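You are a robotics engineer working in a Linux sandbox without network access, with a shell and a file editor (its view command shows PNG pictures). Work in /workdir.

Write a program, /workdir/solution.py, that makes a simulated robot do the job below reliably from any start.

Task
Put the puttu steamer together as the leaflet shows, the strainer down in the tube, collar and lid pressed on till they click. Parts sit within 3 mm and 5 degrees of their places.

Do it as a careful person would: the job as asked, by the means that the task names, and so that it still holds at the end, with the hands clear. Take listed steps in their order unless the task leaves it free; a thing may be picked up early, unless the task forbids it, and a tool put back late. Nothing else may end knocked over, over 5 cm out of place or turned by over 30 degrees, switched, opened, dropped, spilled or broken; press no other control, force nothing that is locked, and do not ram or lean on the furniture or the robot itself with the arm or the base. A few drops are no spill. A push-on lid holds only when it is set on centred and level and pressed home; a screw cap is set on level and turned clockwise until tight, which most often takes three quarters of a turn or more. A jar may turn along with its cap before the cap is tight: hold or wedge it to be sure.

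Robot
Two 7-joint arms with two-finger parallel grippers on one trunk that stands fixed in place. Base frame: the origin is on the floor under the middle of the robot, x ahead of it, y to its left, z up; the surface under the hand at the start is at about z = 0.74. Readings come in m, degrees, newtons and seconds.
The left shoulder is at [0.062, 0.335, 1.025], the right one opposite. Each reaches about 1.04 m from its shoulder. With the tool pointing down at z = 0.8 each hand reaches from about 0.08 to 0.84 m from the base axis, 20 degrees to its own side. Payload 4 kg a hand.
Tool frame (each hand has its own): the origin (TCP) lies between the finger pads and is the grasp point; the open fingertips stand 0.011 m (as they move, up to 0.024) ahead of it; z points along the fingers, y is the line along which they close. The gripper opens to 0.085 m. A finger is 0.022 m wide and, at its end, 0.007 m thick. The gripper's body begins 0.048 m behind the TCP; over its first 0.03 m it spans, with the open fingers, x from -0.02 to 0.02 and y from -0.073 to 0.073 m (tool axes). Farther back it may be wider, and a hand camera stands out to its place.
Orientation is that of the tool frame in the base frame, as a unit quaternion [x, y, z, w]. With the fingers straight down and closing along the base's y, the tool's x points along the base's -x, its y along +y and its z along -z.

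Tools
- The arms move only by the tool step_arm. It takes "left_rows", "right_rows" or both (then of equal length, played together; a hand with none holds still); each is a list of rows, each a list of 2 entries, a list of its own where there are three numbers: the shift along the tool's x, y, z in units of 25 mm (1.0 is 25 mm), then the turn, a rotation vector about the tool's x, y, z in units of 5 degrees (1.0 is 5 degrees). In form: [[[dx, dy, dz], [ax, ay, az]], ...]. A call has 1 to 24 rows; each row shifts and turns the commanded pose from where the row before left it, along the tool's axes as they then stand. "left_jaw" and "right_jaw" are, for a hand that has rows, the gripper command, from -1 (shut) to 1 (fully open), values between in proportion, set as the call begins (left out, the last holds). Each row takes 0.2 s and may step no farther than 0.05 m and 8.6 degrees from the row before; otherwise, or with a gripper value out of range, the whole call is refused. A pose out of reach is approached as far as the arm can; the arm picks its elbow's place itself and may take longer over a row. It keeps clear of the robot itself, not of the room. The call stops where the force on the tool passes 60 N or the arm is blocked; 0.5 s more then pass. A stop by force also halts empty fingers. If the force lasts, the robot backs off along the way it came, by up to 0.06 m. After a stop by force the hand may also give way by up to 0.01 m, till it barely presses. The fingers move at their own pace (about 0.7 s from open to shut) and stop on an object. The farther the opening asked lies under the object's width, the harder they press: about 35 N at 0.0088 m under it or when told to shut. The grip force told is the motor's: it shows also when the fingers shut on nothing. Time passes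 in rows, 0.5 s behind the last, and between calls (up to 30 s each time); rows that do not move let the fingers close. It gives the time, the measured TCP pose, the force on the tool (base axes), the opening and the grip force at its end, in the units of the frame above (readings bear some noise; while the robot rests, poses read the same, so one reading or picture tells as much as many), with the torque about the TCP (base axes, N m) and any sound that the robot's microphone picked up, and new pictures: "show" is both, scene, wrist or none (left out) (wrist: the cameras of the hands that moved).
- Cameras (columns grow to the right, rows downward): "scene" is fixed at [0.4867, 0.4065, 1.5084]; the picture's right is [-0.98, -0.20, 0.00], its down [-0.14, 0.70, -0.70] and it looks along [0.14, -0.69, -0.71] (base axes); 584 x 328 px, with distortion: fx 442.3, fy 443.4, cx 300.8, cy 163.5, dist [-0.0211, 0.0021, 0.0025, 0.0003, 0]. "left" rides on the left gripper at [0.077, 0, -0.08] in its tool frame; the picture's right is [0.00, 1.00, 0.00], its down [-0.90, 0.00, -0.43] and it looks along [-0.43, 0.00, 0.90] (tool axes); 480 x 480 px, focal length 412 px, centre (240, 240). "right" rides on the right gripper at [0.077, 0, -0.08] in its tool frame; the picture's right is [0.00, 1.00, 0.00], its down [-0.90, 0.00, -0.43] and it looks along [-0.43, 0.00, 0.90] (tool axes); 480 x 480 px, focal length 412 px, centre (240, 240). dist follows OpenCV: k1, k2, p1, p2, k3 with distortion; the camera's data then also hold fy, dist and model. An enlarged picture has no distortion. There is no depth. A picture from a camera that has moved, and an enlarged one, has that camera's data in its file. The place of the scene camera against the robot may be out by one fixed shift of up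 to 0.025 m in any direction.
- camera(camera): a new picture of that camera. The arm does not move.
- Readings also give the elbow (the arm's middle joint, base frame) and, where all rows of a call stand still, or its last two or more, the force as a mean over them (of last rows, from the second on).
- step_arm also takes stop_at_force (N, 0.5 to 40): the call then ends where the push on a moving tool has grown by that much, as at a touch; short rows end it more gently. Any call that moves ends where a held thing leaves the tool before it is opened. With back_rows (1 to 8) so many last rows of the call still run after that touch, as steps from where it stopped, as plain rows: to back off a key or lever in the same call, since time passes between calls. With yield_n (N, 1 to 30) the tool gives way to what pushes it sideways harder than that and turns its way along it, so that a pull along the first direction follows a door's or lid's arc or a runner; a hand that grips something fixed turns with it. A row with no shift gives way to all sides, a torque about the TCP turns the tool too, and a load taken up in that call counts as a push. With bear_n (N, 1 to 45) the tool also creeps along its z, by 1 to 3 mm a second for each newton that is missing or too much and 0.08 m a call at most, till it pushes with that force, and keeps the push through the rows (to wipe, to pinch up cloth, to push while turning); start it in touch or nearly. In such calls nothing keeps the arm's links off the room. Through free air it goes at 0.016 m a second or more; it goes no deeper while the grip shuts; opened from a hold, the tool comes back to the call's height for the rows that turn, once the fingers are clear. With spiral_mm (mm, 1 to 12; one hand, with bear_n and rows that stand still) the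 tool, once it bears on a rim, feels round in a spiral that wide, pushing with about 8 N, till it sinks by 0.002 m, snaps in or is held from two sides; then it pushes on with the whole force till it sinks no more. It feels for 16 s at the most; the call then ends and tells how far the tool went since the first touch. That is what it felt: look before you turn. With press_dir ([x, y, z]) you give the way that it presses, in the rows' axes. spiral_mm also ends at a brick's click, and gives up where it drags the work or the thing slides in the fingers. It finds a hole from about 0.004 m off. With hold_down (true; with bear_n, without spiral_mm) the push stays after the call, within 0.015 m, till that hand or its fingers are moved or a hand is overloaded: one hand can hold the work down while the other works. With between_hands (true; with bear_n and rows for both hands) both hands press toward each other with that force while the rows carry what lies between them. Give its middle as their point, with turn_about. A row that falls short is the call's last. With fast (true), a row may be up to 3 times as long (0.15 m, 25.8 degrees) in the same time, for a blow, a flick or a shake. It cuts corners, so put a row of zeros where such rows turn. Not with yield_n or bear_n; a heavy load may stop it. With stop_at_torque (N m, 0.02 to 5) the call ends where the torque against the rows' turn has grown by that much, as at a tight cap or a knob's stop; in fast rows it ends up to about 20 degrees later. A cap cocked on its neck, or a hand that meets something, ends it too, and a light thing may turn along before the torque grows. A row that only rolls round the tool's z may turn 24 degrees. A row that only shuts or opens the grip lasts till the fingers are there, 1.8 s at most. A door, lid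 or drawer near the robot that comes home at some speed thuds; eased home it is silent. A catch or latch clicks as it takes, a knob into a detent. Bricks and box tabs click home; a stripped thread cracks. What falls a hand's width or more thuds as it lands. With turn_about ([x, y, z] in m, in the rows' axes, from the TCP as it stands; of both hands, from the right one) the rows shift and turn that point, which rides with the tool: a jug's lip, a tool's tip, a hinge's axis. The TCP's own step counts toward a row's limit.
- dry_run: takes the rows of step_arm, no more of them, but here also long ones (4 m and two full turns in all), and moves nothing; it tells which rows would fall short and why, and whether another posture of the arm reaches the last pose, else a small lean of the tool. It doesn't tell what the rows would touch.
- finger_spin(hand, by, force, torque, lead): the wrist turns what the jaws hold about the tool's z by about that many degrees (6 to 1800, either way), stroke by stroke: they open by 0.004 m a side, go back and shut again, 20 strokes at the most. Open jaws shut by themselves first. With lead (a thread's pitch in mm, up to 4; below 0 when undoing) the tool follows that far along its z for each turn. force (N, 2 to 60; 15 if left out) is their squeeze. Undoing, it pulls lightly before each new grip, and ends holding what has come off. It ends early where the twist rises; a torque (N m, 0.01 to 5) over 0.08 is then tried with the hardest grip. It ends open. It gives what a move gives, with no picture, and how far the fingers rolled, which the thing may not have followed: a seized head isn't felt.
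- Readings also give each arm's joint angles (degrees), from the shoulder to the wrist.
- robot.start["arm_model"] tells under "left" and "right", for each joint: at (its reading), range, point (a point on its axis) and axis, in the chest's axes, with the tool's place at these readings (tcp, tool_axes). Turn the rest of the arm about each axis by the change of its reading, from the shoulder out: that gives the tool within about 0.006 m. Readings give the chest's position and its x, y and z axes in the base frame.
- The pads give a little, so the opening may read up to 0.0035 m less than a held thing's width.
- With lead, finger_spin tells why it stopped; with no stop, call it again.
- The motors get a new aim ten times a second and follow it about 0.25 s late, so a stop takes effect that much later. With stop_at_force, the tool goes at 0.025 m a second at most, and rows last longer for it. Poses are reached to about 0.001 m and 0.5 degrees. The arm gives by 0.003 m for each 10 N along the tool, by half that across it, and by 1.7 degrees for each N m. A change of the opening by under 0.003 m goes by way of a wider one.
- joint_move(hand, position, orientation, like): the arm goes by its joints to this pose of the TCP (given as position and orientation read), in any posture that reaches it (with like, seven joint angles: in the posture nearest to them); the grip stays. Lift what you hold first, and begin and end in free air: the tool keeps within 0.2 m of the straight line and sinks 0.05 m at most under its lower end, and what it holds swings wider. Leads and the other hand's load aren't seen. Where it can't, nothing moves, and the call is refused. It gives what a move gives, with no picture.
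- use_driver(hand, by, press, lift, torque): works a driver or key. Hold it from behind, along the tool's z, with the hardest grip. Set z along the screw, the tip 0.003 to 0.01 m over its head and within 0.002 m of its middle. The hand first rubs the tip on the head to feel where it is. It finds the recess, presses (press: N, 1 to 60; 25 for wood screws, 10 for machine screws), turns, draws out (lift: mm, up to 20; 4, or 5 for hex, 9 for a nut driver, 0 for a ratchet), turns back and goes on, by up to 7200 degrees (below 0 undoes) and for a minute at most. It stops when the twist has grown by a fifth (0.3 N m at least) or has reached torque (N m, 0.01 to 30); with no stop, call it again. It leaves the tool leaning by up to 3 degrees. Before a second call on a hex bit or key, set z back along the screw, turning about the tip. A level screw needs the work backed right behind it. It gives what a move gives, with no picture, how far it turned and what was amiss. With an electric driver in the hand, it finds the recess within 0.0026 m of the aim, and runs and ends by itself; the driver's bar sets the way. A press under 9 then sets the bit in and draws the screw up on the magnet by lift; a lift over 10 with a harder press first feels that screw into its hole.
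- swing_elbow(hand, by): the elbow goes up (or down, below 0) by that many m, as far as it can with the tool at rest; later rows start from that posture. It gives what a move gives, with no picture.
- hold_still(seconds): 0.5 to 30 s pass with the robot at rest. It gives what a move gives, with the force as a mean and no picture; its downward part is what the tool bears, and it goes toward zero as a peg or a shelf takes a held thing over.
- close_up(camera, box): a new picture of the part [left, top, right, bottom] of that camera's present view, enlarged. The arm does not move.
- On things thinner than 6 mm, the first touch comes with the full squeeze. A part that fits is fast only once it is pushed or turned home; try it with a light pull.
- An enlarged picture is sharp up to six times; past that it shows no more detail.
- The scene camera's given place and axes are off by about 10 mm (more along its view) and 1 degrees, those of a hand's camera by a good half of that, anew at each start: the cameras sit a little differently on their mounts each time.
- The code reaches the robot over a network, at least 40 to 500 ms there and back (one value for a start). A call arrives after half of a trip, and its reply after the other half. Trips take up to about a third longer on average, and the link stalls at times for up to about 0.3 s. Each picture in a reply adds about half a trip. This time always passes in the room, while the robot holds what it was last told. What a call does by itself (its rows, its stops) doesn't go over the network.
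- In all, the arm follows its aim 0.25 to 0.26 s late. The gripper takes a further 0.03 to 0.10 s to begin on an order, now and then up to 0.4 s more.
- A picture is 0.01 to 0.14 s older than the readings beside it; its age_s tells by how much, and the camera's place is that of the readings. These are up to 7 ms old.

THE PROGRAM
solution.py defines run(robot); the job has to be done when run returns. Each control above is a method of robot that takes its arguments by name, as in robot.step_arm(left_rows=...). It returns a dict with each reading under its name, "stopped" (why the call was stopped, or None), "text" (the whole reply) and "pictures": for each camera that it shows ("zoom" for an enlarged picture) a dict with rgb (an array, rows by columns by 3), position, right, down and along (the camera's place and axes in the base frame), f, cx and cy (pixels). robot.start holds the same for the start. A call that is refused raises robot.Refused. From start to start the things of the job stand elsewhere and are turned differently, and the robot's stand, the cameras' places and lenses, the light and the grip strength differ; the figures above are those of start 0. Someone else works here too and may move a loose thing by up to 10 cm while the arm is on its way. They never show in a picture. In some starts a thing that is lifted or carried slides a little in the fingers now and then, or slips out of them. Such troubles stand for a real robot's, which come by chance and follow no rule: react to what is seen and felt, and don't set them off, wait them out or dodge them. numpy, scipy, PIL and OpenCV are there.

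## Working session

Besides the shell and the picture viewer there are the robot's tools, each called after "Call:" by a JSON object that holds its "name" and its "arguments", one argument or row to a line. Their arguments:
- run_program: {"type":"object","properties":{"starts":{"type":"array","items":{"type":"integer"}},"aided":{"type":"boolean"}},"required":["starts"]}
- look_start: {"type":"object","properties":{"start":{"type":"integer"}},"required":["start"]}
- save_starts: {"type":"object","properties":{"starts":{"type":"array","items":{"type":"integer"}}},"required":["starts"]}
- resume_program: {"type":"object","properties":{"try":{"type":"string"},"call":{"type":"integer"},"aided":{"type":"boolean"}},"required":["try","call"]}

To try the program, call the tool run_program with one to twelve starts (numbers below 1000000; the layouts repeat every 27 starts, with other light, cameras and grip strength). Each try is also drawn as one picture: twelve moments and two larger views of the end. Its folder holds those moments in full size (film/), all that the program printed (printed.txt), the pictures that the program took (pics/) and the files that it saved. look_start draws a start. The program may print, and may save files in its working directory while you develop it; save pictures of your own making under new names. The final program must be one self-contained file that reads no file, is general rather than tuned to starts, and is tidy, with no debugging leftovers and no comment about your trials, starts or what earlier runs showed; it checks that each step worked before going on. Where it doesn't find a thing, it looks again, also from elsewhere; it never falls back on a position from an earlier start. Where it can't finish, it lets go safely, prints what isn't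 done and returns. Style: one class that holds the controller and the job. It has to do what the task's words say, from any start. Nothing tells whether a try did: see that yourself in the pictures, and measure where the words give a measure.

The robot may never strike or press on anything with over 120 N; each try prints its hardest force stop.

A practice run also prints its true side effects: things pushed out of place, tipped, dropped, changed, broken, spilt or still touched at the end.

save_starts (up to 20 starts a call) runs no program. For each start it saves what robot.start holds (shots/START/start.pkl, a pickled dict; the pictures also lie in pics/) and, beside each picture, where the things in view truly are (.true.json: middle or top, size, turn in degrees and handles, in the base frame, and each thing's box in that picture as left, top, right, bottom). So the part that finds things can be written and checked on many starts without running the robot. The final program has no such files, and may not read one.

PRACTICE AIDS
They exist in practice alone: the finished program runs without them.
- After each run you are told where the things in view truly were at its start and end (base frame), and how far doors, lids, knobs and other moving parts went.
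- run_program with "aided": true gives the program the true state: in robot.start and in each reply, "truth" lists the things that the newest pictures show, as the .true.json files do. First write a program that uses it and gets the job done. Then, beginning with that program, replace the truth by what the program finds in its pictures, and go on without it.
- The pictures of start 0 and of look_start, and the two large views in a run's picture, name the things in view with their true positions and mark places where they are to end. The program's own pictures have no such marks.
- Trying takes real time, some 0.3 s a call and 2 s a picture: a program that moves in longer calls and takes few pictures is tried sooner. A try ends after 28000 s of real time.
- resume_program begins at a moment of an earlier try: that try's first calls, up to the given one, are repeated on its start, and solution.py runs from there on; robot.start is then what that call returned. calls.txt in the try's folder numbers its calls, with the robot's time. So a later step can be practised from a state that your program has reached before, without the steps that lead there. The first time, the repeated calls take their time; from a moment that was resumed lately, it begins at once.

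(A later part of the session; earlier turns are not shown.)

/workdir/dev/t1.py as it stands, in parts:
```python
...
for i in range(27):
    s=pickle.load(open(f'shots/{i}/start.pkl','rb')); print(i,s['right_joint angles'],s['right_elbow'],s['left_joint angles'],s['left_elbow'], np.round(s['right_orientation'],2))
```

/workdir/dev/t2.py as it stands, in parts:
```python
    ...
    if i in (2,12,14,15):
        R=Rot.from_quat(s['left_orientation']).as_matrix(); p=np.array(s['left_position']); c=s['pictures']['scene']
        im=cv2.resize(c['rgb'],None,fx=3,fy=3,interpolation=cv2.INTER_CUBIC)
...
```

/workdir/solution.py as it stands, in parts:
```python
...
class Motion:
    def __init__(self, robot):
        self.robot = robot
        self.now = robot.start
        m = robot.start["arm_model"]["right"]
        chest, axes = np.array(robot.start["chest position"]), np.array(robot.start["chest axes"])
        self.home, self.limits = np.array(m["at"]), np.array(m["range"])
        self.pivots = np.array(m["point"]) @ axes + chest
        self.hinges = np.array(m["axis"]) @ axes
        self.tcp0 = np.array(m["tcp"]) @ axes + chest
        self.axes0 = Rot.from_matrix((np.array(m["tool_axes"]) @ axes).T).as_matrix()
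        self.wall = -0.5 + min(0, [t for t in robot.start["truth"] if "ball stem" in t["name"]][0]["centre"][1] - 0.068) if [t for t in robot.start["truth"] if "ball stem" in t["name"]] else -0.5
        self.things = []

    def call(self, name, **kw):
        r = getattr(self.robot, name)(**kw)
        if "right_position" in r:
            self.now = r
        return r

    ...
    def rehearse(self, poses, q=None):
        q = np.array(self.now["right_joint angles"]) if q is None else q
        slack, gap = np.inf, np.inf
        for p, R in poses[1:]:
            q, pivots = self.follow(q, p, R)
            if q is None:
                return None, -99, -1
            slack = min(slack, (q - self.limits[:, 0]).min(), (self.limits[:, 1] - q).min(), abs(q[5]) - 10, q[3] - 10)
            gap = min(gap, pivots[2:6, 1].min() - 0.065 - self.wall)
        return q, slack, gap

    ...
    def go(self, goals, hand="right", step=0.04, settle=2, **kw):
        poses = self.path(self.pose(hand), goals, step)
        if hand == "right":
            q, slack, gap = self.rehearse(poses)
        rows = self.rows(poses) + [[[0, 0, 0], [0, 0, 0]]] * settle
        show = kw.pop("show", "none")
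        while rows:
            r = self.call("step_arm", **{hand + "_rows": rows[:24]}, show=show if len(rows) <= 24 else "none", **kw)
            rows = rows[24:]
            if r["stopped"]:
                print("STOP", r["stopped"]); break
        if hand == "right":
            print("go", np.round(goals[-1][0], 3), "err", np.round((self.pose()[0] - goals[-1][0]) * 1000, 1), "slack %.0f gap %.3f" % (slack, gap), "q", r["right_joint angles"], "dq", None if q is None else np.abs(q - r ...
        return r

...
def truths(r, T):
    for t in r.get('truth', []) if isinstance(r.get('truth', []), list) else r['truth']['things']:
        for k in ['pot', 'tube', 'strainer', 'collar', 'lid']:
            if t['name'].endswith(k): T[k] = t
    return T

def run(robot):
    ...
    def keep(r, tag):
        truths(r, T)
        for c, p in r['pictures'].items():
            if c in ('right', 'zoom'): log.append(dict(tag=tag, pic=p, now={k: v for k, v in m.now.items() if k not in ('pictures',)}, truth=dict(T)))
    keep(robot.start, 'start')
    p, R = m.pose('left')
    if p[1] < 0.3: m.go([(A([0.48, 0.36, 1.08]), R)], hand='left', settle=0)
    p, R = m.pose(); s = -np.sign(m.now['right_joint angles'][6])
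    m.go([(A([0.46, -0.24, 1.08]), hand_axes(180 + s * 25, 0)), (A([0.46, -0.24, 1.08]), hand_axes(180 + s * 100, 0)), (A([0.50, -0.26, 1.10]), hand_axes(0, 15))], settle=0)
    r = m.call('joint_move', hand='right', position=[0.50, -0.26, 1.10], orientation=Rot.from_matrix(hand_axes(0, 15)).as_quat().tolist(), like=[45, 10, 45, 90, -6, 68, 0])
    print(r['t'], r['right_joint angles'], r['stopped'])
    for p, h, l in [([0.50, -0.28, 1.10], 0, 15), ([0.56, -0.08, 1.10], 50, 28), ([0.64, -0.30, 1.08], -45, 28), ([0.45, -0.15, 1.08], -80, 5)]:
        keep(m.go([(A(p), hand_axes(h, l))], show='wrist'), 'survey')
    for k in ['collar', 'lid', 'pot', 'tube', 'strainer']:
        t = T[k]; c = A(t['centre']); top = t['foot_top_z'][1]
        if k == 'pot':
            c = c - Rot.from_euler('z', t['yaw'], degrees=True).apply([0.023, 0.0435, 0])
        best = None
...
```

```bash
cd /workdir; cat > core.py <<'E'
"""Puts a puttu steamer together: collar on the pot, tube in the collar, strainer in the tube, lid on top.

The right arm works alone and is guided by its hand camera. All parts are round, so each is found by
fitting its circular edges. A pose is a pair (position, axes) in the base frame; a part's position is
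the middle of its foot. Lengths are in metres.
"""
import cv2
import numpy as np
from scipy.spatial.transform import Rotation

UP = np.array([0.0, 0.0, 1.0])
LEVEL = np.eye(3)
STILL = [[0, 0, 0], [0, 0, 0]]
FULL_OPENING = 0.085
CAMERA_PLACE = np.array([0.077, 0.0, -0.08])
CAMERA_AXES = Rotation.from_euler("ZX", [90, -25.55], degrees=True).as_matrix()
MIDDLE = np.array([0.50, -0.25, 1.10])
EASY_POSTURE = [45, 10, 45, 90, -6, 68, 0]
LOOKOUTS = [((0.50, -0.28, 1.10), 0, 15), ((0.56, -0.08, 1.10), 50, 28),
            ((0.64, -0.30, 1.08), -45, 28), ((0.45, -0.15, 1.08), -80, 5)]
MORE_LOOKOUTS = [((0.42, -0.33, 1.10), -20, 8), ((0.44, -0.02, 1.10), 20, 15),
                 ((0.68, -0.14, 1.10), 0, 32), ((0.55, -0.36, 1.10), -30, 25)]

# edges: (profile as (radius, height) points, +1 outline or -1 hole, +1 brighter or -1 darker inside, channel)
# body: the cylinders (radius, top) that hold the part; on, seat: what carries it and how high its foot then is
# width, grip, bite: where the pads take it (width, height) and how far the fingertips reach past that place
PARTS = {
    "pot": dict(
        edges=[([(0.039, 0.110)], 1, 0, "grey"), ([(0.0323, 0.110)], 1, 0, "grey")],
        body=[(0.076, 0.085), (0.040, 0.110)]),
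    "collar": dict(
        edges=[([(0.0389, 0.023), (0.0386, 0.012)], 1, 1, "red"), ([(0.023, 0.021), (0.0236, 0.0)], -1, -1, "red")],
        body=[(0.039, 0.024)], on="pot", seat=0.098, width=0.078, grip=0.019, bite=0.005, opening=0.085, clicks=True),
    "tube": dict(
        edges=[([(0.029, 0.155)], 1, 1, "grey"), ([(0.0272, 0.155)], 1, -1, "grey")],
        body=[(0.029, 0.155)], on="collar", seat=0.006, width=0.058, grip=0.143, bite=0.011, opening=0.080, clicks=False),
    "strainer": dict(
        edges=[([(0.0252, 0.0026)], 1, 1, "grey"), ([(0.0068, 0.1196), (0.0068, 0.107)], 1, 0, "grey")],
        body=[(0.025, 0.004), (0.007, 0.122)], on="tube", seat=0.019, width=0.014, grip=0.116, bite=0.006, opening=0.045, clicks=False),
    "lid": dict(
        edges=[([(0.0302, 0.015), (0.0318, 0.001)], 1, 0, "grey"), ([(0.0112, 0.036), (0.0112, 0.027)], 1, -1, "grey")],
        body=[(0.033, 0.020), (0.011, 0.039)], on="tube", seat=0.140, width=0.022, grip=0.032, bite=0.006, opening=0.050, clicks=True),
}
STEPS = ["collar", "tube", "strainer", "lid"]


def turn(vector):
    return cv2.Rodrigues(np.asarray(vector, float))[0]


def turn_between(a, b):
    return Rotation.from_matrix(b @ a.T).as_rotvec()


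def hand_axes(heading, lean):
    """The tool's axes with the camera on top and the fingers leaning from straight down toward the heading."""
    return Rotation.from_euler("ZYZ", [heading, 180 - lean, 180], degrees=True).as_matrix()


def heading_of(axes):
    return np.degrees(np.arctan2(axes[0, 1], -axes[1, 1]))


def tilt_of(axes):
    return np.degrees(np.arccos(np.clip(axes[2, 2], -1, 1)))


def height_of(name):
    return PARTS[name]["body"][-1][1]


def fingertip(opening):
    """How far the fingertips stand ahead of the TCP."""
    return np.sqrt(0.057 ** 2 - max(opening / 2 - 0.005, 0) ** 2) - 0.033


def hand_balls(opening):
    """Balls (x, y, z, radius) in the tool frame that together cover the hand and wrist."""
    balls = [(0, 0, -0.09, 0.044), (0, 0, -0.14, 0.047), (0, 0, -0.20, 0.048), (0, 0, -0.26, 0.048),
             (0.083, 0, -0.09, 0.022), (-0.045, 0, -0.095, 0.026)]
    for side in (-1, 1):
        balls += [(0, side * (opening / 2 + 0.001), fingertip(opening) - 0.009, 0.011),
                  (0, side * (opening / 2 + 0.011), -0.025, 0.016),
                  (0, side * (0.03 + opening / 4), -0.06, 0.023), (0.06, side * 0.025, -0.145, 0.028)]
    return np.array(balls)


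def straight_path(start, goals, step):
    poses = [start]
    for position, axes in goals:
        p0, axes0 = poses[-1]
        spin = turn_between(axes0, axes)
        n = int(max(np.linalg.norm(position - p0) / step, np.degrees(np.linalg.norm(spin)) / 8)) + 1
        poses += [(p0 + (position - p0) * k / n, turn(spin * k / n) @ axes0) for k in range(1, n + 1)]
    return poses


def rows_along(poses):
    return [[(a0.T @ (p1 - p0) / 0.025).tolist(), (np.degrees(a0.T @ turn_between(a0, a1)) / 5).tolist()]
            for (p0, a0), (p1, a1) in zip(poses, poses[1:])]


def project(view, points):
    x = (points - view["place"]) @ view["axes"]
    return view["centre"] + view["f"] * x[..., :2] / np.maximum(x[..., 2:], 1e-3)


def sample(image, pixels):
    at = pixels.reshape(len(pixels), -1, 2).astype(np.float32)
    values = cv2.remap(image, at, None, cv2.INTER_LINEAR, borderMode=cv2.BORDER_REPLICATE)
    return values.reshape(pixels.shape[:-1] + image.shape[2:])


def slope_across(image, pixels, direction):
    return (sample(image, pixels - 0.75 * direction) - sample(image, pixels + 0.75 * direction)) / 1.5


def edge_merit(image, pixels, normals, polarity):
    """Near 1 where an edge with that normal lies within a pixel, near 0 or below elsewhere."""
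    normals = normals[..., None, :]
    line = pixels[..., None, :] + np.array([[-0.8], [0], [0.8]]) * normals
    across, along = slope_across(image, line, normals), slope_across(image, line, normals[..., ::-1] * (1, -1))
    if polarity:
        across = (across * polarity).clip(0)
    return ((across ** 2 - 2 * along ** 2) / (across ** 2 + along ** 2 + 4)).max(-1)


def blank_out(view, points):
    """Marks the picture as hidden behind the convex thing with these corners."""
    hull = cv2.convexHull(project(view, points).clip(-5000, 5000).round().astype(np.int32))
    view["free"] = cv2.fillConvexPoly(view["free"].copy(), hull, 0)


def circles(profile, count):
    angle = np.linspace(0, 2 * np.pi, count, endpoint=False)
    return np.array([np.column_stack([r * np.cos(angle), r * np.sin(angle), np.full(count, z)]) for r, z in profile])


def outline(view, edge, pose):
    """The points of an edge in the part's frame, their pixels and their outward normals in the picture."""
    profile, side = edge[:2]
    local = circles(profile, int(np.clip(profile[0][0] * 3000, 32, 96)))
    pixels = project(view, local @ pose[1].T + pose[0])
    normals = (np.roll(pixels[0], -1, 0) - np.roll(pixels[0], 1, 0))[:, ::-1] * (1, -1)
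    normals /= np.linalg.norm(normals, axis=1, keepdims=True).clip(1e-9)
    normals *= np.sign(((pixels[0] - pixels[0].mean(0)) * normals).sum())
    outermost = np.argmax(side * (pixels * normals).sum(2), 0), np.arange(len(normals))
    return local[outermost], pixels[outermost], normals


def trace(view, name, pose, reach):
    """Looks for the part's edges within reach pixels of where the pose puts them."""
    found = []
    for edge in PARTS[name]["edges"]:
        local, pixels, normals = outline(view, edge, pose)
        shifts = np.arange(-reach - 0.5, reach + 0.51, 0.5)
        slope = slope_across(view[edge[3]], pixels[:, None] + shifts[:, None] * normals[:, None], normals[:, None])
        slope = slope * edge[2] if edge[2] else abs(slope)
        left, mid, right = slope[:, :-2], slope[:, 1:-1], slope[:, 2:]
        merit = np.sqrt(mid.clip(0)) * (1 - 0.6 * (shifts[1:-1] / (reach + 0.5)) ** 2)
        merit *= (mid >= left) & (mid > right) & (mid > 1.5)
        best = np.arange(len(pixels)), merit.argmax(1)
        shift = shifts[1:-1][best[1]] + 0.25 * (left - right)[best] / np.minimum((left - 2 * mid + right)[best], -1e-6)
        good = (merit[best] > 0) & (sample(view["free"], pixels) > 0)
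        found.append((local[good], (pixels + shift[:, None] * normals)[good], normals[good]))
    return [np.concatenate(column) for column in zip(*found)]


def misfit(view, traced, pose):
    """The traced edges' distances from the model in pixels, their change per shift of a point, and the points."""
    local, pixels, normals = traced
    points = local @ pose[1].T + pose[0]
    x = (points - view["place"]) @ view["axes"]
    change = np.column_stack([normals, -(normals * x[:, :2]).sum(1) / x[:, 2]]) * view["f"] / x[:, 2:]
    return ((pixels - project(view, points)) * normals).sum(1), change @ view["axes"].T, points


def fit(view, name, pose, rise=0.001, tilt=1e-4, reaches=(5, 3, 2, 1.5, 1.5)):
    """Fits the part to the picture; rise and tilt are how far its height and its axis may be off."""
    prior = 1 / np.array([0.02, 0.02, rise, tilt, tilt, 1e-4]) ** 2
    pivot = PARTS[name]["edges"][0][0][0][1] * UP
    moved = np.zeros(6)
    for reach in reaches:
        traced = trace(view, name, pose, reach)
        for _ in range(3):
            distance, change, points = misfit(view, traced, pose)
            centre = pose[0] + pose[1] @ pivot
            jacobian = np.c_[change, np.cross(points - centre, change)]
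            weighted = jacobian.T / (1 + (distance / (0.35 * reach)) ** 2) ** 2
            step = np.linalg.solve(weighted @ jacobian + np.diag(prior), weighted @ distance - prior * moved)
            moved += step
            axes = turn(step[3:]) @ pose[1]
            pose = (centre + step[:3] - axes @ pivot, axes)
    merits, shown = [], []
    for edge in PARTS[name]["edges"]:
        _, pixels, normals = outline(view, edge, pose)
        seen = sample(view["free"], pixels) > 0
        merits.append(edge_merit(view[edge[3]], pixels, normals, edge[2])[seen].mean() if seen.sum() > 5 else 0.0)
        shown.append(seen.mean())
    return dict(name=name, view=view, pose=pose, traced=traced, merits=np.array(merits), shown=np.array(shown))


def ring_places(view, name, level, near, within, count):
    """The likeliest places of the upright part whose foot is at the given level, from its widest edges."""
    edges = PARTS[name]["edges"]
    radius, height = np.mean(edges[0][0], 0)
    radii = [radius] + [e[0][0][0] for e in edges[1:] if abs(e[0][0][1] - height) < 0.005]
    cell = max((view["place"][2] - level - height) / view["f"], 0.0005)
    span = int((within + radius) / cell) + 6
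    to_world = np.array([[cell, 0, near[0] - span * cell], [0, cell, near[1] - span * cell], [0, 0, level + height]])
    lens = np.array([[view["f"], 0, view["centre"][0]], [0, view["f"], view["centre"][1]], [0, 0, 1]])
    warp = lens @ view["axes"].T @ (to_world - np.outer(view["place"], UP))
    flat, free = (cv2.warpPerspective(image, warp, (2 * span + 1,) * 2, flags=cv2.INTER_LINEAR | cv2.WARP_INVERSE_MAP)
                  for image in (view[edges[0][3]], view["free"]))
    flat, free = cv2.GaussianBlur(flat, (0, 0), 0.6), cv2.erode(free, None).astype(np.float32)
    gx, gy = cv2.Sobel(flat, -1, 1, 0) / 8, cv2.Sobel(flat, -1, 0, 1) / 8
    weight = free / (gx ** 2 + gy ** 2 + 4)
    k = np.arange(-int(radius / cell) - 4, int(radius / cell) + 5)
    offset = k + 1j * k[:, None]
    ring = sum(np.exp(-0.5 * (abs(offset) - r / cell) ** 2) for r in radii)
    doubled = ring * np.exp(2j * np.angle(offset))
    cosine, sine, cover = (cv2.filter2D(field, -1, kernel.astype(np.float32), borderType=cv2.BORDER_CONSTANT) for field, kernel in
                           [((gx ** 2 - gy ** 2) * weight, doubled.real), (2 * gx * gy * weight, doubled.imag), (free, ring)])
    score = (cosine + sine) / np.maximum(cover, 0.6 * ring.sum())
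    score *= cv2.circle(np.zeros_like(score), (span, span), int(within / cell), 1, -1)
    places = []
    for _ in range(count):
        _, best, _, spot = cv2.minMaxLoc(score)
        if best > 0.25:
            places.append(to_world @ (*spot, 1) - height * UP)
        cv2.circle(score, spot, int(0.006 / cell), 0, -1)
    return places


def is_steel(found):
    view, (foot, axes) = found["view"], found["pose"]
    radius, height = PARTS[found["name"]]["edges"][0][0][0]
    pixels = project(view, circles([(0.9 * radius, height)], 48)[0] @ axes.T + foot)
    red, _, blue = sample(view["rgb"], pixels).T
    return np.median((red - blue) / (red + 10)) < 0.3


def sightings(view, name, level, near, within, count=4):
    """The fits of the upright part that the picture bears out, the best first."""
    fits = [fit(view, name, (place, LEVEL)) for place in ring_places(view, name, level, near, within, count)]
    fits = [f for f in fits if f["merits"][0] > 0.55 and f["merits"][1] > 0.4 and f["shown"].min() > 0.45
            and (name == "collar" or is_steel(f))]
    return sorted(fits, key=lambda f: -f["merits"].sum())


class SteamerAssembler:
    def __init__(self, robot):
        self.robot = robot
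        self.now = robot.start
        model = robot.start["arm_model"]["right"]
        chest, chest_axes = np.array(robot.start["chest position"]), np.array(robot.start["chest axes"])
        self.model_angles, self.limits = np.array(model["at"]), np.array(model["range"])
        self.pivots, self.hinges = np.array(model["point"]) @ chest_axes + chest, np.array(model["axis"]) @ chest_axes
        self.model_pose = (np.array(model["tcp"]) @ chest_axes + chest,
                           Rotation.from_matrix((np.array(model["tool_axes"]) @ chest_axes).T).as_matrix())
        self.mount_error = np.zeros(6)
        self.sag = np.zeros(3)
        self.counter = 0.74
        self.wall = self.pivots[1, 1] - 0.165
        self.handle = None
        self.view = None
        self.places = {}
        self.held = None
        self.in_hand = None
        self.done = []

    # ---- moving ----

    def call(self, control, **arguments):
        self.now = getattr(self.robot, control)(**arguments)
        self.view = None
        if "right" in self.now["pictures"]:
            self.view = self.make_view(self.now["pictures"]["right"])
            self.sag = self.view["hand"][0] - self.now["right_position"]
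        return self.now["stopped"]

    def hand(self):
        """The hand's pose; the camera's place includes the arm's sag, which the plain reading lacks."""
        if self.view:
            return self.view["hand"]
        return self.now["right_position"] + self.sag, Rotation.from_quat(self.now["right_orientation"]).as_matrix()

    def move(self, *goals, step=0.04, look=True, **options):
        """Goes through the goals on straight lines; returns why it was stopped, if it was."""
        rows = rows_along(straight_path(self.hand(), goals, step)) + [STILL] * (2 if look else 0)
        for first in range(0, len(rows), 24):
            show = "wrist" if look and first + 24 >= len(rows) else "none"
            stopped = self.call("step_arm", right_rows=rows[first:first + 24], show=show, **options)
            if stopped:
                return stopped
        return None

    def shift(self, by, **options):
        position, axes = self.hand()
        return self.move((position + by, axes), **options)

    def set_fingers(self, opening, look=False):
        jaw = float(np.clip(2 * opening / FULL_OPENING - 1, -1, 1))
        return self.call("step_arm", right_rows=[STILL] * 3, right_jaw=jaw, show="wrist" if look else "none")

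    def look(self):
        if not self.view:
            self.call("step_arm", right_rows=[STILL], show="wrist")
        return self.view

    # ---- planning ----

    def forward(self, angles):
        rotation, shift, pivots, hinges = LEVEL, np.zeros(3), np.empty((7, 3)), np.empty((7, 3))
        for i, angle in enumerate(np.radians(angles - self.model_angles)):
            pivots[i], hinges[i] = rotation @ self.pivots[i] + shift, rotation @ self.hinges[i]
            rotation = rotation @ turn(self.hinges[i] * angle)
            shift = pivots[i] - rotation @ self.pivots[i]
        return rotation @ self.model_pose[0] + shift, rotation @ self.model_pose[1], pivots, hinges

    def rehearse(self, poses, angles):
        """Follows the poses as the arm would; gives the end posture and the least spare angle and wall gap."""
        spare, gap = np.inf, np.inf
        for position, axes in poses:
            for _ in range(10):
                p, a, pivots, hinges = self.forward(angles)
                error = np.r_[position - p, 0.3 * cv2.Rodrigues(axes @ a.T)[0].ravel()]
                if error @ error < 1e-6:
                    break
                jacobian = np.r_[np.cross(hinges, p - pivots).T, 0.3 * hinges.T]
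                angles = angles + np.degrees(jacobian.T @ np.linalg.solve(jacobian @ jacobian.T + 1e-4 * np.eye(6), error))
            else:
                return angles, -np.inf, -np.inf
            spare = min(spare, (angles - self.limits[:, 0]).min(), (self.limits[:, 1] - angles).min(),
                        angles[3] - 12, abs(angles[5]) - 10)
            gap = min(gap, pivots[2:6, 1].min() - 0.065 - self.wall)
        return angles, spare, gap

    def obstacles(self, without=()):
        """Upright cylinders (x, y, radius, top) that cover the things on the counter."""
        things = [(*foot[:2], radius, foot[2] + top) for name, foot in self.places.items() if name not in without
                  for radius, top in PARTS[name]["body"]]
        pot = self.places["pot"]
        things += [(*(pot + self.handle * out)[:2], 0.014, pot[2] + 0.105) for out in np.arange(0.08, 0.18, 0.018)]
        return np.array(things)

    def clearance(self, poses, opening, things, load=None):
        """For each pose the least gap between the hand with its load (name, foot in the hand) and the room."""
        positions, axes = np.array([p for p, _ in poses]), np.array([a for _, a in poses])
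        balls = hand_balls(opening)
        centres, across, below = positions[:, None] + balls[:, :3] @ axes.transpose(0, 2, 1), 0 * balls[:, 3], balls[:, 3]
        if load:
            centres = np.concatenate([centres, (positions + axes @ load[1])[:, None]], 1)
            across, below = np.r_[across, PARTS[load[0]]["body"][0][0]], np.r_[below, 0]
        side = np.linalg.norm(centres[:, :, None, :2] - things[:, :2], axis=3) - things[:, 2] - across[:, None]
        over = centres[:, :, None, 2] - things[:, 3]
        gaps = np.where((side > 0) & (over > 0), np.hypot(side, over), np.maximum(side, over)) - below[:, None]
        return np.minimum(gaps.min((1, 2)), (centres[..., 1] - across - below - self.wall).min(1))

    def route(self, start, goal, angles, opening, load=None):
        """Waypoints to the goal that keep clear of everything, with the end posture and the least spare angle."""
        things = self.obstacles(without=load[:1] if load else ())
        needed = min(0.025, self.clearance([start, goal], opening, things, load).min() - 0.002)
        spin, lowest = turn_between(start[1], goal[1]), max(start[0][2], goal[0][2])
        ahead = turn(-np.radians(heading_of(goal[1])) * UP) @ goal[1]
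        for z in lowest + np.arange(0, 0.25, 0.03):
            def via(share):
                return np.r_[(start[0] + (goal[0] - start[0]) * share)[:2], z], turn(spin * share) @ start[1]
            middle = (np.r_[MIDDLE[:2], z], ahead)
            for waypoints in ([via(0), via(1)], [via(0.4), via(1)], [via(0), via(0.6)], [via(0.4), via(0.6)],
                              [via(0), middle, via(1)], [middle, via(1)], [middle]):
                if self.clearance(straight_path(start, waypoints + [goal], 0.015), opening, things, load).min() < needed:
                    continue
                end, spare, gap = self.rehearse(straight_path(start, waypoints + [goal], 0.05), angles)
                if spare > 3 and gap > 0.01:
                    return waypoints + [goal], end, spare
        return None, angles, -np.inf

    def angles(self):
        return np.array(self.now["right_joint angles"])

    def travel(self, goal, **options):
        """Goes to the goal round all obstacles; returns whether it got there."""
        load = (self.held, self.in_hand[0]) if self.held else None
        opening = max(self.now["right_width"], (options.get("right_jaw", -1) + 1) / 2 * FULL_OPENING)
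        waypoints = self.route(self.hand(), goal, self.angles(), opening, load)[0]
        if waypoints is None:
            self.call("swing_elbow", hand="right", by=0.15)
            waypoints = self.route(self.hand(), goal, self.angles(), opening, load)[0]
        return waypoints is not None and not self.move(*waypoints, **options)

    def grasp_pose(self, name, foot, axes):
        part = PARTS[name]
        return foot + part["grip"] * UP - axes[:, 2] * (fingertip(part["width"]) - part["bite"]), axes

    def hover_pose(self, name, foot, axes, gap):
        """Straight above the grasp, with the fingertips that far above the part."""
        part = PARTS[name]
        return self.grasp_pose(name, foot + (height_of(name) - part["grip"] + part["bite"] + gap) * UP, axes)

    def seat_of(self, name):
        return self.places[PARTS[name]["on"]] + PARTS[name]["seat"] * UP

    def mouth_of(self, name):
        base = PARTS[name]["on"]
        return self.places[base] + height_of(base) * UP

    def stand_off(self, name, heading):
        """Where a held part waits so that the camera sees the mouth past it."""
        return self.mouth_of(name) + turn(np.radians(heading) * UP) @ (-0.072, 0, 0.03)

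    def plan(self, name):
        """Picks the hand's axes for taking the part and its heading for setting it in, both with the same lean."""
        part, foot = PARTS[name], self.places[name]
        outward = self.places["pot"] - self.pivots[1]
        outward = np.degrees(np.arctan2(outward[1], outward[0]))
        things, options = self.obstacles(without=[name]), []
        for lean in range(0, 41, 5):
            settings = []
            for heading in outward + np.array([0, -25, 25]):
                axes = hand_axes(heading, lean)
                stops = [self.grasp_pose(name, p, axes) for p in (self.stand_off(name, heading), self.mouth_of(name) + 0.02 * UP, self.seat_of(name))]
                path = straight_path((MIDDLE, hand_axes(0, 15)), stops, 0.08)
                settings.append((min(self.rehearse(path, np.array(EASY_POSTURE, float))[1], 15), -abs(heading - outward), heading))
            set_spare, _, set_heading = max(settings)
            for heading in range(-120, 121, 15):
                axes = hand_axes(heading, lean)
                way = [self.hover_pose(name, foot, axes, 0.06), self.grasp_pose(name, foot, axes)]
                gap = self.clearance(straight_path(way[0], way[1:], 0.02), part["opening"], things).min()
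                merit = 1500 * min(gap, 0.025) + 2 * set_spare - (1.5 if name == "strainer" else 0.4) * abs(lean - 10) - 0.04 * abs(heading)
                if gap > 0.003 and set_spare > 3:
                    options.append((merit, set_heading, way))
        best = (-np.inf, None, None)
        for merit, set_heading, (hover, grasp) in sorted(options, key=lambda option: -option[0]):
            if merit + 30 <= best[0]:
                break
            angles, spare, gap = self.rehearse(straight_path((MIDDLE, hand_axes(0, 15)), [hover, grasp], 0.08), np.array(EASY_POSTURE, float))
            if spare > 3 and gap > 0.01 and merit + 2 * min(spare, 15) > best[0]:
                best = (merit + 2 * min(spare, 15), grasp[1], set_heading)
        return best[1:]

    # ---- seeing ----

    def make_view(self, picture):
        rgb = picture["rgb"].astype(np.float32)
        brightness = rgb.sum(2)
        neutral = np.median(rgb[brightness <= np.median(brightness)], 0).clip(1)
        rgb *= neutral.mean() / neutral
        axes = Rotation.from_matrix(np.column_stack([picture[key] for key in ("right", "down", "along")])).as_matrix()
        tool_axes = axes @ CAMERA_AXES.T
        view = dict(told=(np.array(picture["position"]), axes), f=picture["f"], rgb=rgb,
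                    centre=np.array([picture["cx"], picture["cy"]]) - 0.5,
                    hand=(picture["position"] - tool_axes @ CAMERA_PLACE, tool_axes),
                    grey=cv2.GaussianBlur(16 * np.sqrt(rgb.mean(2)), (0, 0), 0.7),
                    red=cv2.GaussianBlur(rgb[..., 0] - rgb[..., 1:].max(2), (0, 0), 0.7),
                    free=np.pad(np.ones(np.subtract(brightness.shape, 8), np.uint8), 4))
        self.correct(view)
        half, tip = self.now["right_width"] / 2, fingertip(self.now["right_width"]) + 0.002
        finger = np.array([(0.013, half - 0.002, tip), (0.013, half + 0.010, tip), (0.013, half - 0.002, -0.05),
                           (0.020, half + 0.030, -0.03), (0.020, half + 0.030, -0.05)])
        for side in (-1, 1):
            blank_out(view, np.r_[finger * (1, side, 1), finger * (-1, side, 1)] @ tool_axes.T + view["hand"][0])
        return view

    def correct(self, view):
        place, axes = view["told"]
        view["place"], view["axes"] = place + axes @ self.mount_error[:3], axes @ turn(self.mount_error[3:])

    def level_of(self, name):
        return self.seat_of(name)[2] if name in self.done else self.counter

    def best_group(self, views, name):
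        """The sightings of the part, one a view, that agree best on a place."""
        seen = [sightings(view, name, self.level_of(name), view["place"] + 0.4 * view["axes"][:, 2], 0.32) for view in views]
        groups = [[next(iter(near)) for near in ([f for f in fits if np.linalg.norm(f["pose"][0] - seed["pose"][0]) < 0.025]
                                                 for fits in seen) if near] for fits in seen for seed in fits]
        return max(groups, key=lambda group: sum(f["merits"].sum() - 1 for f in group), default=[])

    def calibrate(self, groups):
        """Finds the camera's mounting error and the counter's height that make all views of each part agree."""
        start = np.r_[np.zeros(6), 0.74, np.ravel([np.mean([f["pose"][0][:2] for f in group], 0) for group in groups])]
        prior = 1 / np.r_[[0.004] * 3, [0.007] * 3, 0.001, [1.0] * 2 * len(groups)] ** 2 * 20
        x = start.copy()
        for softness in (8, 4, 2, 1, 1, 0.7, 0.7):
            matrix, vector = np.diag(prior), prior * (start - x)
            for i, group in enumerate(groups):
                for found in group:
                    view = found["view"]
                    self.correct(view)
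                    distance, change, points = misfit(view, found["traced"], (np.r_[x[7 + 2 * i:9 + 2 * i], x[6]], LEVEL))
                    jacobian = np.zeros((len(distance), len(x)))
                    jacobian[:, :3] = -change @ view["axes"]
                    jacobian[:, 3:6] = -np.cross(points - view["place"], change) @ view["axes"]
                    jacobian[:, 6], jacobian[:, 7 + 2 * i:9 + 2 * i] = change[:, 2], change[:, :2]
                    weighted = jacobian.T / (1 + (distance / softness) ** 2)
                    matrix, vector = matrix + weighted @ jacobian, vector + weighted @ distance
            x += np.linalg.solve(matrix, vector)
            self.mount_error, self.counter = x[:6].copy(), x[6]
        for i, group in enumerate(groups):
            self.places[group[0]["name"]] = np.r_[x[7 + 2 * i:9 + 2 * i], x[6]]

    def find_handle(self, views):
        """The direction of the pot's handle, from its two long edges."""
        angle = np.radians(np.arange(0, 360, 0.5))
        way = np.column_stack([np.cos(angle), np.sin(angle), 0 * angle])[:, None]
        spine = self.places["pot"] + way * np.linspace(0.085, 0.172, 24)[:, None] + np.outer(np.linspace(0.072, 0.092, 24), UP)
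        score = 0
        for view in views:
            for side in (-0.01, 0.01):
                pixels = project(view, spine + side * np.cross(UP, way))
                normals = (pixels[:, -1:] - pixels[:, :1])[..., ::-1] * (1, -1)
                normals /= np.linalg.norm(normals, axis=2, keepdims=True)
                score += (edge_merit(view["grey"], pixels, normals, 0) * (sample(view["free"], pixels) > 0)).mean(1)
        return way[np.argmax(score), 0]

    def find_wall(self, views):
        """The y of the bright wall that ends the dark counter on the right."""
        ys = np.arange(-0.35, -0.75, -0.002)
        x, y = np.meshgrid(np.arange(0.35, 0.8, 0.005), ys)
        strips = []
        for view in views:
            pixels = project(view, np.dstack([x, y, np.full_like(x, self.counter)]))
            strips.append(np.ma.array(sample(view["grey"], pixels), mask=sample(view["free"], pixels) == 0))
        profile = np.ma.median(np.ma.hstack(strips), 1).filled(np.inf)
        return ys[np.argmax(np.r_[profile[:-1] > 1.25 * np.median(profile[:30]), True])] + 0.012

    def get_ready(self):
        """Takes the left hand out of the way and turns the right one round, away from the wall."""
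        left = np.array(self.now["left_position"]), Rotation.from_quat(self.now["left_orientation"]).as_matrix()
        if left[0][1] < 0.3:
            self.call("step_arm", left_rows=rows_along(straight_path(left, [(np.array([0.48, 0.36, 1.08]), left[1])], 0.04)))
        way, inward, ahead = -np.sign(self.angles()[6]), MIDDLE - (0.04, 0, 0.02), hand_axes(0, 15)
        heading = heading_of(self.hand()[1])
        self.move((inward, hand_axes(heading + 25 * way, 0)), (inward, hand_axes(heading + 100 * way, 0)), (MIDDLE, ahead), look=False)
        self.call("joint_move", hand="right", position=MIDDLE.tolist(),
                  orientation=Rotation.from_matrix(ahead).as_quat().tolist(), like=EASY_POSTURE)

    def survey(self):
        """Finds all parts, the handle and the wall, and calibrates the camera on the way."""
        views, groups = [], {}
        for lookouts in (LOOKOUTS, MORE_LOOKOUTS):
            for position, heading, lean in lookouts:
                self.move((np.array(position), hand_axes(heading, lean)))
                views.append(self.look())
            groups = {name: self.best_group(views, name) for name in PARTS}
            if all(groups.values()):
                break
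        if not groups["pot"]:
            raise RuntimeError("the pot was not found")
        self.calibrate([group for group in groups.values() if group])
        self.handle, self.wall = self.find_handle(views), self.find_wall(views)

    def locate(self, name, within):
        """Updates the part's place from the present picture; returns how far it was off, or None if it is not seen."""
        view, guess = dict(self.look()), self.places[name]
        if self.held:
            foot, axes = self.held_pose()
            for radius, top in PARTS[self.held]["body"]:
                blank_out(view, circles([(radius + 0.002, 0), (radius + 0.002, top)], 24).reshape(-1, 3) @ axes.T + foot)
        seen = sightings(view, name, self.level_of(name), guess, within)
        if not seen:
            return None
        self.places[name] = seen[0]["pose"][0]
        return np.linalg.norm(self.places[name][:2] - guess[:2])

    def held_pose(self):
        position, axes = self.hand()
        return position + axes @ self.in_hand[0], axes @ self.in_hand[1]

    def hold_at(self, pose):
        position, axes = self.hand()
        self.in_hand = axes.T @ (pose[0] - position), axes.T @ pose[1]

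    def check_hold(self):
        """Measures how the held part sits in the fingers; returns whether it is still there."""
        view = self.look()
        if self.now["right_width"] < PARTS[self.held]["width"] - 0.006:
            return False
        found = fit(view, self.held, self.held_pose(), rise=0.005, tilt=0.05, reaches=(12, 8, 5, 3, 2, 1.5, 1.5))
        self.hold_at(found["pose"])
        return True

    # ---- the job ----

    def hand_pose_for(self, foot, heading=None):
        """The hand's pose that has the held part upright with its foot there."""
        axes, axis = self.hand()[1], self.held_pose()[1][:, 2]
        axes = turn(np.cross(axis, UP)) @ axes
        if heading is not None:
            axes = turn(np.radians(heading - heading_of(axes)) * UP) @ axes
        return foot - axes @ self.in_hand[0], axes

    def take(self, name):
        """Picks the part up; returns the heading for setting it in, or None if it has to be tried again."""
        part = PARTS[name]
        axes, set_heading = self.plan(name)
        if axes is None:
            raise RuntimeError(f"there is no safe way to take the {name}")
        if not self.travel(self.hover_pose(name, self.places[name], axes, 0.06), right_jaw=2 * part["opening"] / FULL_OPENING - 1):
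            return None
        off = self.locate(name, 0.13)
        if off is None or off > 0.015:
            return None
        self.move(self.hover_pose(name, self.places[name], axes, 0.012))
        off = self.locate(name, 0.13)
        if off is None or off > 0.008:
            return None
        for _ in range(3):
            goal = self.hover_pose(name, self.places[name], axes, 0.008)
            self.move(goal)
            self.locate(name, 0.01)
            if np.linalg.norm((self.hover_pose(name, self.places[name], axes, 0.008)[0] - self.hand()[0])[:2]) < 0.001:
                break
        self.move(self.grasp_pose(name, self.places[name], axes), step=0.004, stop_at_force=5)
        self.set_fingers(0, look=True)
        self.held = name
        self.hold_at((self.places[name], LEVEL))
        self.check_hold()
        self.shift(0.03 * UP, step=0.01)
        if not self.check_hold():
            raise RuntimeError("lost")
        return set_heading

    def set_in(self, name, heading):
        part = PARTS[name]
        self.travel(self.hand_pose_for(self.stand_off(name, heading), heading))
        if not self.check_hold():
            raise RuntimeError("lost")
        if self.locate(part["on"], 0.02) is None:
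            raise RuntimeError("no base")
        self.move(self.hand_pose_for(self.mouth_of(name) + 0.02 * UP), step=0.02)
        for _ in range(4):
            self.check_hold()
            self.move(self.hand_pose_for(self.mouth_of(name) + 0.005 * UP), step=0.01)
            if np.linalg.norm((self.held_pose()[0] - self.mouth_of(name))[:2]) < 0.0006:
                break
        self.move(self.hand_pose_for(self.seat_of(name) - 0.005 * UP), step=0.003, stop_at_force=4)
        self.check_hold()
        if part["clicks"]:
            self.call("step_arm", right_rows=[STILL] * 10, bear_n=25, press_dir=(self.hand()[1].T @ -UP).tolist(), show="wrist")
            self.check_hold()
        self.set_fingers(part["width"] + (0.006 if name == "strainer" else 0.012), look=True)
        self.places[name] = self.seat_of(name)
        self.held = None
        self.done.append(name)
        self.shift(0.04 * UP, step=0.01)

    def assemble(self):
        self.get_ready()
        self.survey()
        for name in STEPS:
            for _ in range(4):
                heading = self.take(name)
                if heading is not None:
                    break
            self.set_in(name, heading)


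def run(robot):
    SteamerAssembler(robot).assemble()
E
cat > dev/tail.py <<'E'


# ======== development logging (not part of the final program) ========
import pickle as _pickle, time as _time, traceback as _tb, functools as _ft
_LOG, _TRUE, _OUT = [], {}, open("dev.txt", "w")
_KEYS = {"steamer pot": "pot", "steamer tube": "tube", "strainer": "strainer", "rubber collar": "collar", "steamer lid": "lid"}
np.set_printoptions(precision=1, suppress=True, linewidth=200)
def _p(*a):
    print(*a, file=_OUT, flush=True)
def _truth(r):
    for t in r.get("truth") or []:
        for k, n in _KEYS.items():
            if t["name"].endswith(k): _TRUE[n] = dict(t, t=r.get("t"))
def _cmp(name, pose):
    t = _TRUE.get(name)
    s = f"foot {pose[0] * 1000} tilt {tilt_of(pose[1]):.1f}"
    if not t: return s
    c = np.array(t["centre"], float)
    if name == "pot": c -= Rotation.from_euler("z", t["yaw"], degrees=True).apply([0.018, 0.0385, 0])
    return s + f" | err {(pose[0] + pose[1][:, 2] * height_of(name) / 2 - c) * 1000} true tilt {t['tilt']} (t={t['t']})"
_STD = ("t", "stopped", "text", "pictures", "truth", "chest position", "chest axes", "right joints allow a turn about the tool's z of", "left joints allow a turn about the tool's z of")
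class _Spy:
    def __init__(s, robot): s._r = robot; s.start = robot.start; s.Refused = robot.Refused; s.n = 0; _truth(robot.start); _LOG.append(dict(tag="start", reply=dict(robot.start), truth=dict(_TRUE), pic=robot.start["pictures"].get("right")))
    def __getattr__(s, name):
        def f(**k):
            r = getattr(s._r, name)(**k); s.n += 1; _truth(r)
            _LOG.append(dict(tag=f"{name[:4]}", args=k, reply=dict(r), truth=dict(_TRUE), pic=next(iter(r["pictures"].values()), None)))
            kk = {a: (len(b) if a.endswith("rows") else np.round(b, 2).tolist() if isinstance(b, (list, float)) else b) for a, b in k.items() if a not in ("hand", "show", "like", "orientation")}
            extra = [l for l in r["text"].split("\n") if l and not l.startswith(("left_", "right_", "t:", "chest", "truth", "right joints allow", "left joints allow", "stops so far"))]
            if "right_position" in r:
                _p(f"[{s.n}] t={r['t']} {name} {kk} p={np.array(r['right_position']) * 1000} F={r['right_force']} w={r['right_width'] * 1000:.1f}", "STOP " + r["stopped"] if r["stopped"] else "", *extra)
            return r
        return f
def _wrap(name, after):
    if not hasattr(SteamerAssembler, name): return
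    g = getattr(SteamerAssembler, name)
    def h(self, *a, **k):
        t0 = _time.process_time(); r = g(self, *a, **k)
        _p("    ", name, after(self, r, *a), f"({_time.process_time() - t0:.1f}s)" if _time.process_time() - t0 > 1 else ""); return r
    setattr(SteamerAssembler, name, h)
_last = {}
_fit0 = fit
def fit(*a, **k):
    r = _fit0(*a, **k); _last[r["name"]] = r; return r
_wrap("survey", lambda s, r: f"mount {s.mount_error[:3] * 1000} {np.degrees(s.mount_error[3:]).round(2).tolist()} counter {s.counter:.4f} wall {s.wall:.3f} handle {np.degrees(np.arctan2(s.handle[1], s.handle[0])):.0f}\n" + "\n".join(f"        {n} " + _cmp(n, (p, LEVEL)) for n, p in s.places.items()))
_wrap("plan", lambda s, r, n, *a: f"{n} " + ("none" if r[0] is None else f"heading {heading_of(r[0]):.0f} lean {180 - tilt_of(r[0]):.0f} set {r[1]:.0f}"))
_wrap("locate", lambda s, r, n, *a: f"{n} None" if r is None else f"{n} off {r * 1000:.1f} " + _cmp(n, (s.places[n], LEVEL)))
_wrap("check_hold", lambda s, r, *a: f"{r} " + (f"in hand {s.in_hand[0] * 1000} " + _cmp(s.held, s.held_pose()) + f" merits {_last[s.held]['merits'].round(2).tolist()} shown {_last[s.held]['shown'].round(2).tolist()}" if s.held and s.held in _last else ""))
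_wrap("travel", lambda s, r, *a: f"{r} q={s.angles().round()} elbow y {s.now['right_elbow'][1]}")
#EXTRA#
_run0 = run
def run(robot):
    try:
        _run0(_Spy(robot))
    except Exception:
        _p(_tb.format_exc()); print(_tb.format_exc()[-300:])
    finally:
        _p("END", {n: (t["centre"], t["tilt"]) for n, t in _TRUE.items()})
        _pickle.dump(_LOG, open("log.pkl", "wb"))
E
cat > mk.sh <<'E'
#!/bin/bash
cd /workdir; cat core.py dev/tail.py > solution.py; python3 -m py_compile solution.py
E
chmod +x mk.sh; ./mk.sh
```

```text
(no output)
```

Call:
{"name": "run_program", "arguments": {
  "starts": [0],
  "aided": true
}}

```text
start 0: the program ran to its end; ended at 148 s after 63 calls; force stops 0; side effects: none; picture: runs/007_start0/film.png
truly, at the start (base frame, m): round-bellied steamer pot middle [0.662, -0.197, 0.795], turned -96.0 degrees; steamer tube middle [0.701, -0.034, 0.817], turned 52.0 degrees; long-stemmed strainer middle [0.553, -0.022, 0.801], turned 170.0 degrees; red rubber collar middle [0.609, -0.411, 0.752], turned 132.0 degrees; black-knobbed steamer lid middle [0.777, -0.36, 0.759], turned 12.0 degrees; brass ball stem middle [0.624, 0.068, 0.779], turned 90.0 degrees; flat brass ring middle [0.604, 0.158, 0.747], turned -90.0 degrees; tall vase stem middle [0.644, 0.248, 0.785], turned 90.0 degrees; pointed brass finial middle [0.579, 0.343, 0.772], turned 90.0 degrees
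truly, at the end (base frame, m): round-bellied steamer pot middle [0.662, -0.197, 0.795], turned -98.0 degrees; steamer tube middle [0.626, -0.173, 0.922], turned 69.0 degrees; long-stemmed strainer middle [0.627, -0.174, 0.927], turned -173.0 degrees; red rubber collar middle [0.626, -0.173, 0.85], turned -127.0 degrees; black-knobbed steamer lid middle [0.764, -0.303, 0.759], turned 7.0 degrees; leaflet middle [0.943, -0.073, 0.873], turned -91.0 degrees; pointed brass finial middle [0.579, 0.343, 0.772], turned 90.0 degrees; tall vase stem middle [0.644, 0.248, 0.785], turned 90.0 degrees; brass lamp foot middle [0.704, 0.373, 0.778], turned 90.0 degrees; flat brass ring middle [0.604, 0.158, 0.747], turned -90.0 degrees; cotton wick middle [0.799, 0.076, 0.761], turned 59.0 degrees; cotton wick middle [0.749, 0.076, 0.761], turned -129.0 degrees; cotton wick middle [0.749, 0.22, 0.761], turned 90.0 degrees
rAssembler(robot).assemble()
    ~~~~~~~~~~~~~~~~~~~~~~~~~~~~~~~~^^
  File "solution.py", line 653, in assemble
    heading = self.take(name)
  File "solution.py", line 598, in take
    raise RuntimeError(f"there is no safe way to take the {name}")
RuntimeError: there is no safe way to take the lid
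```

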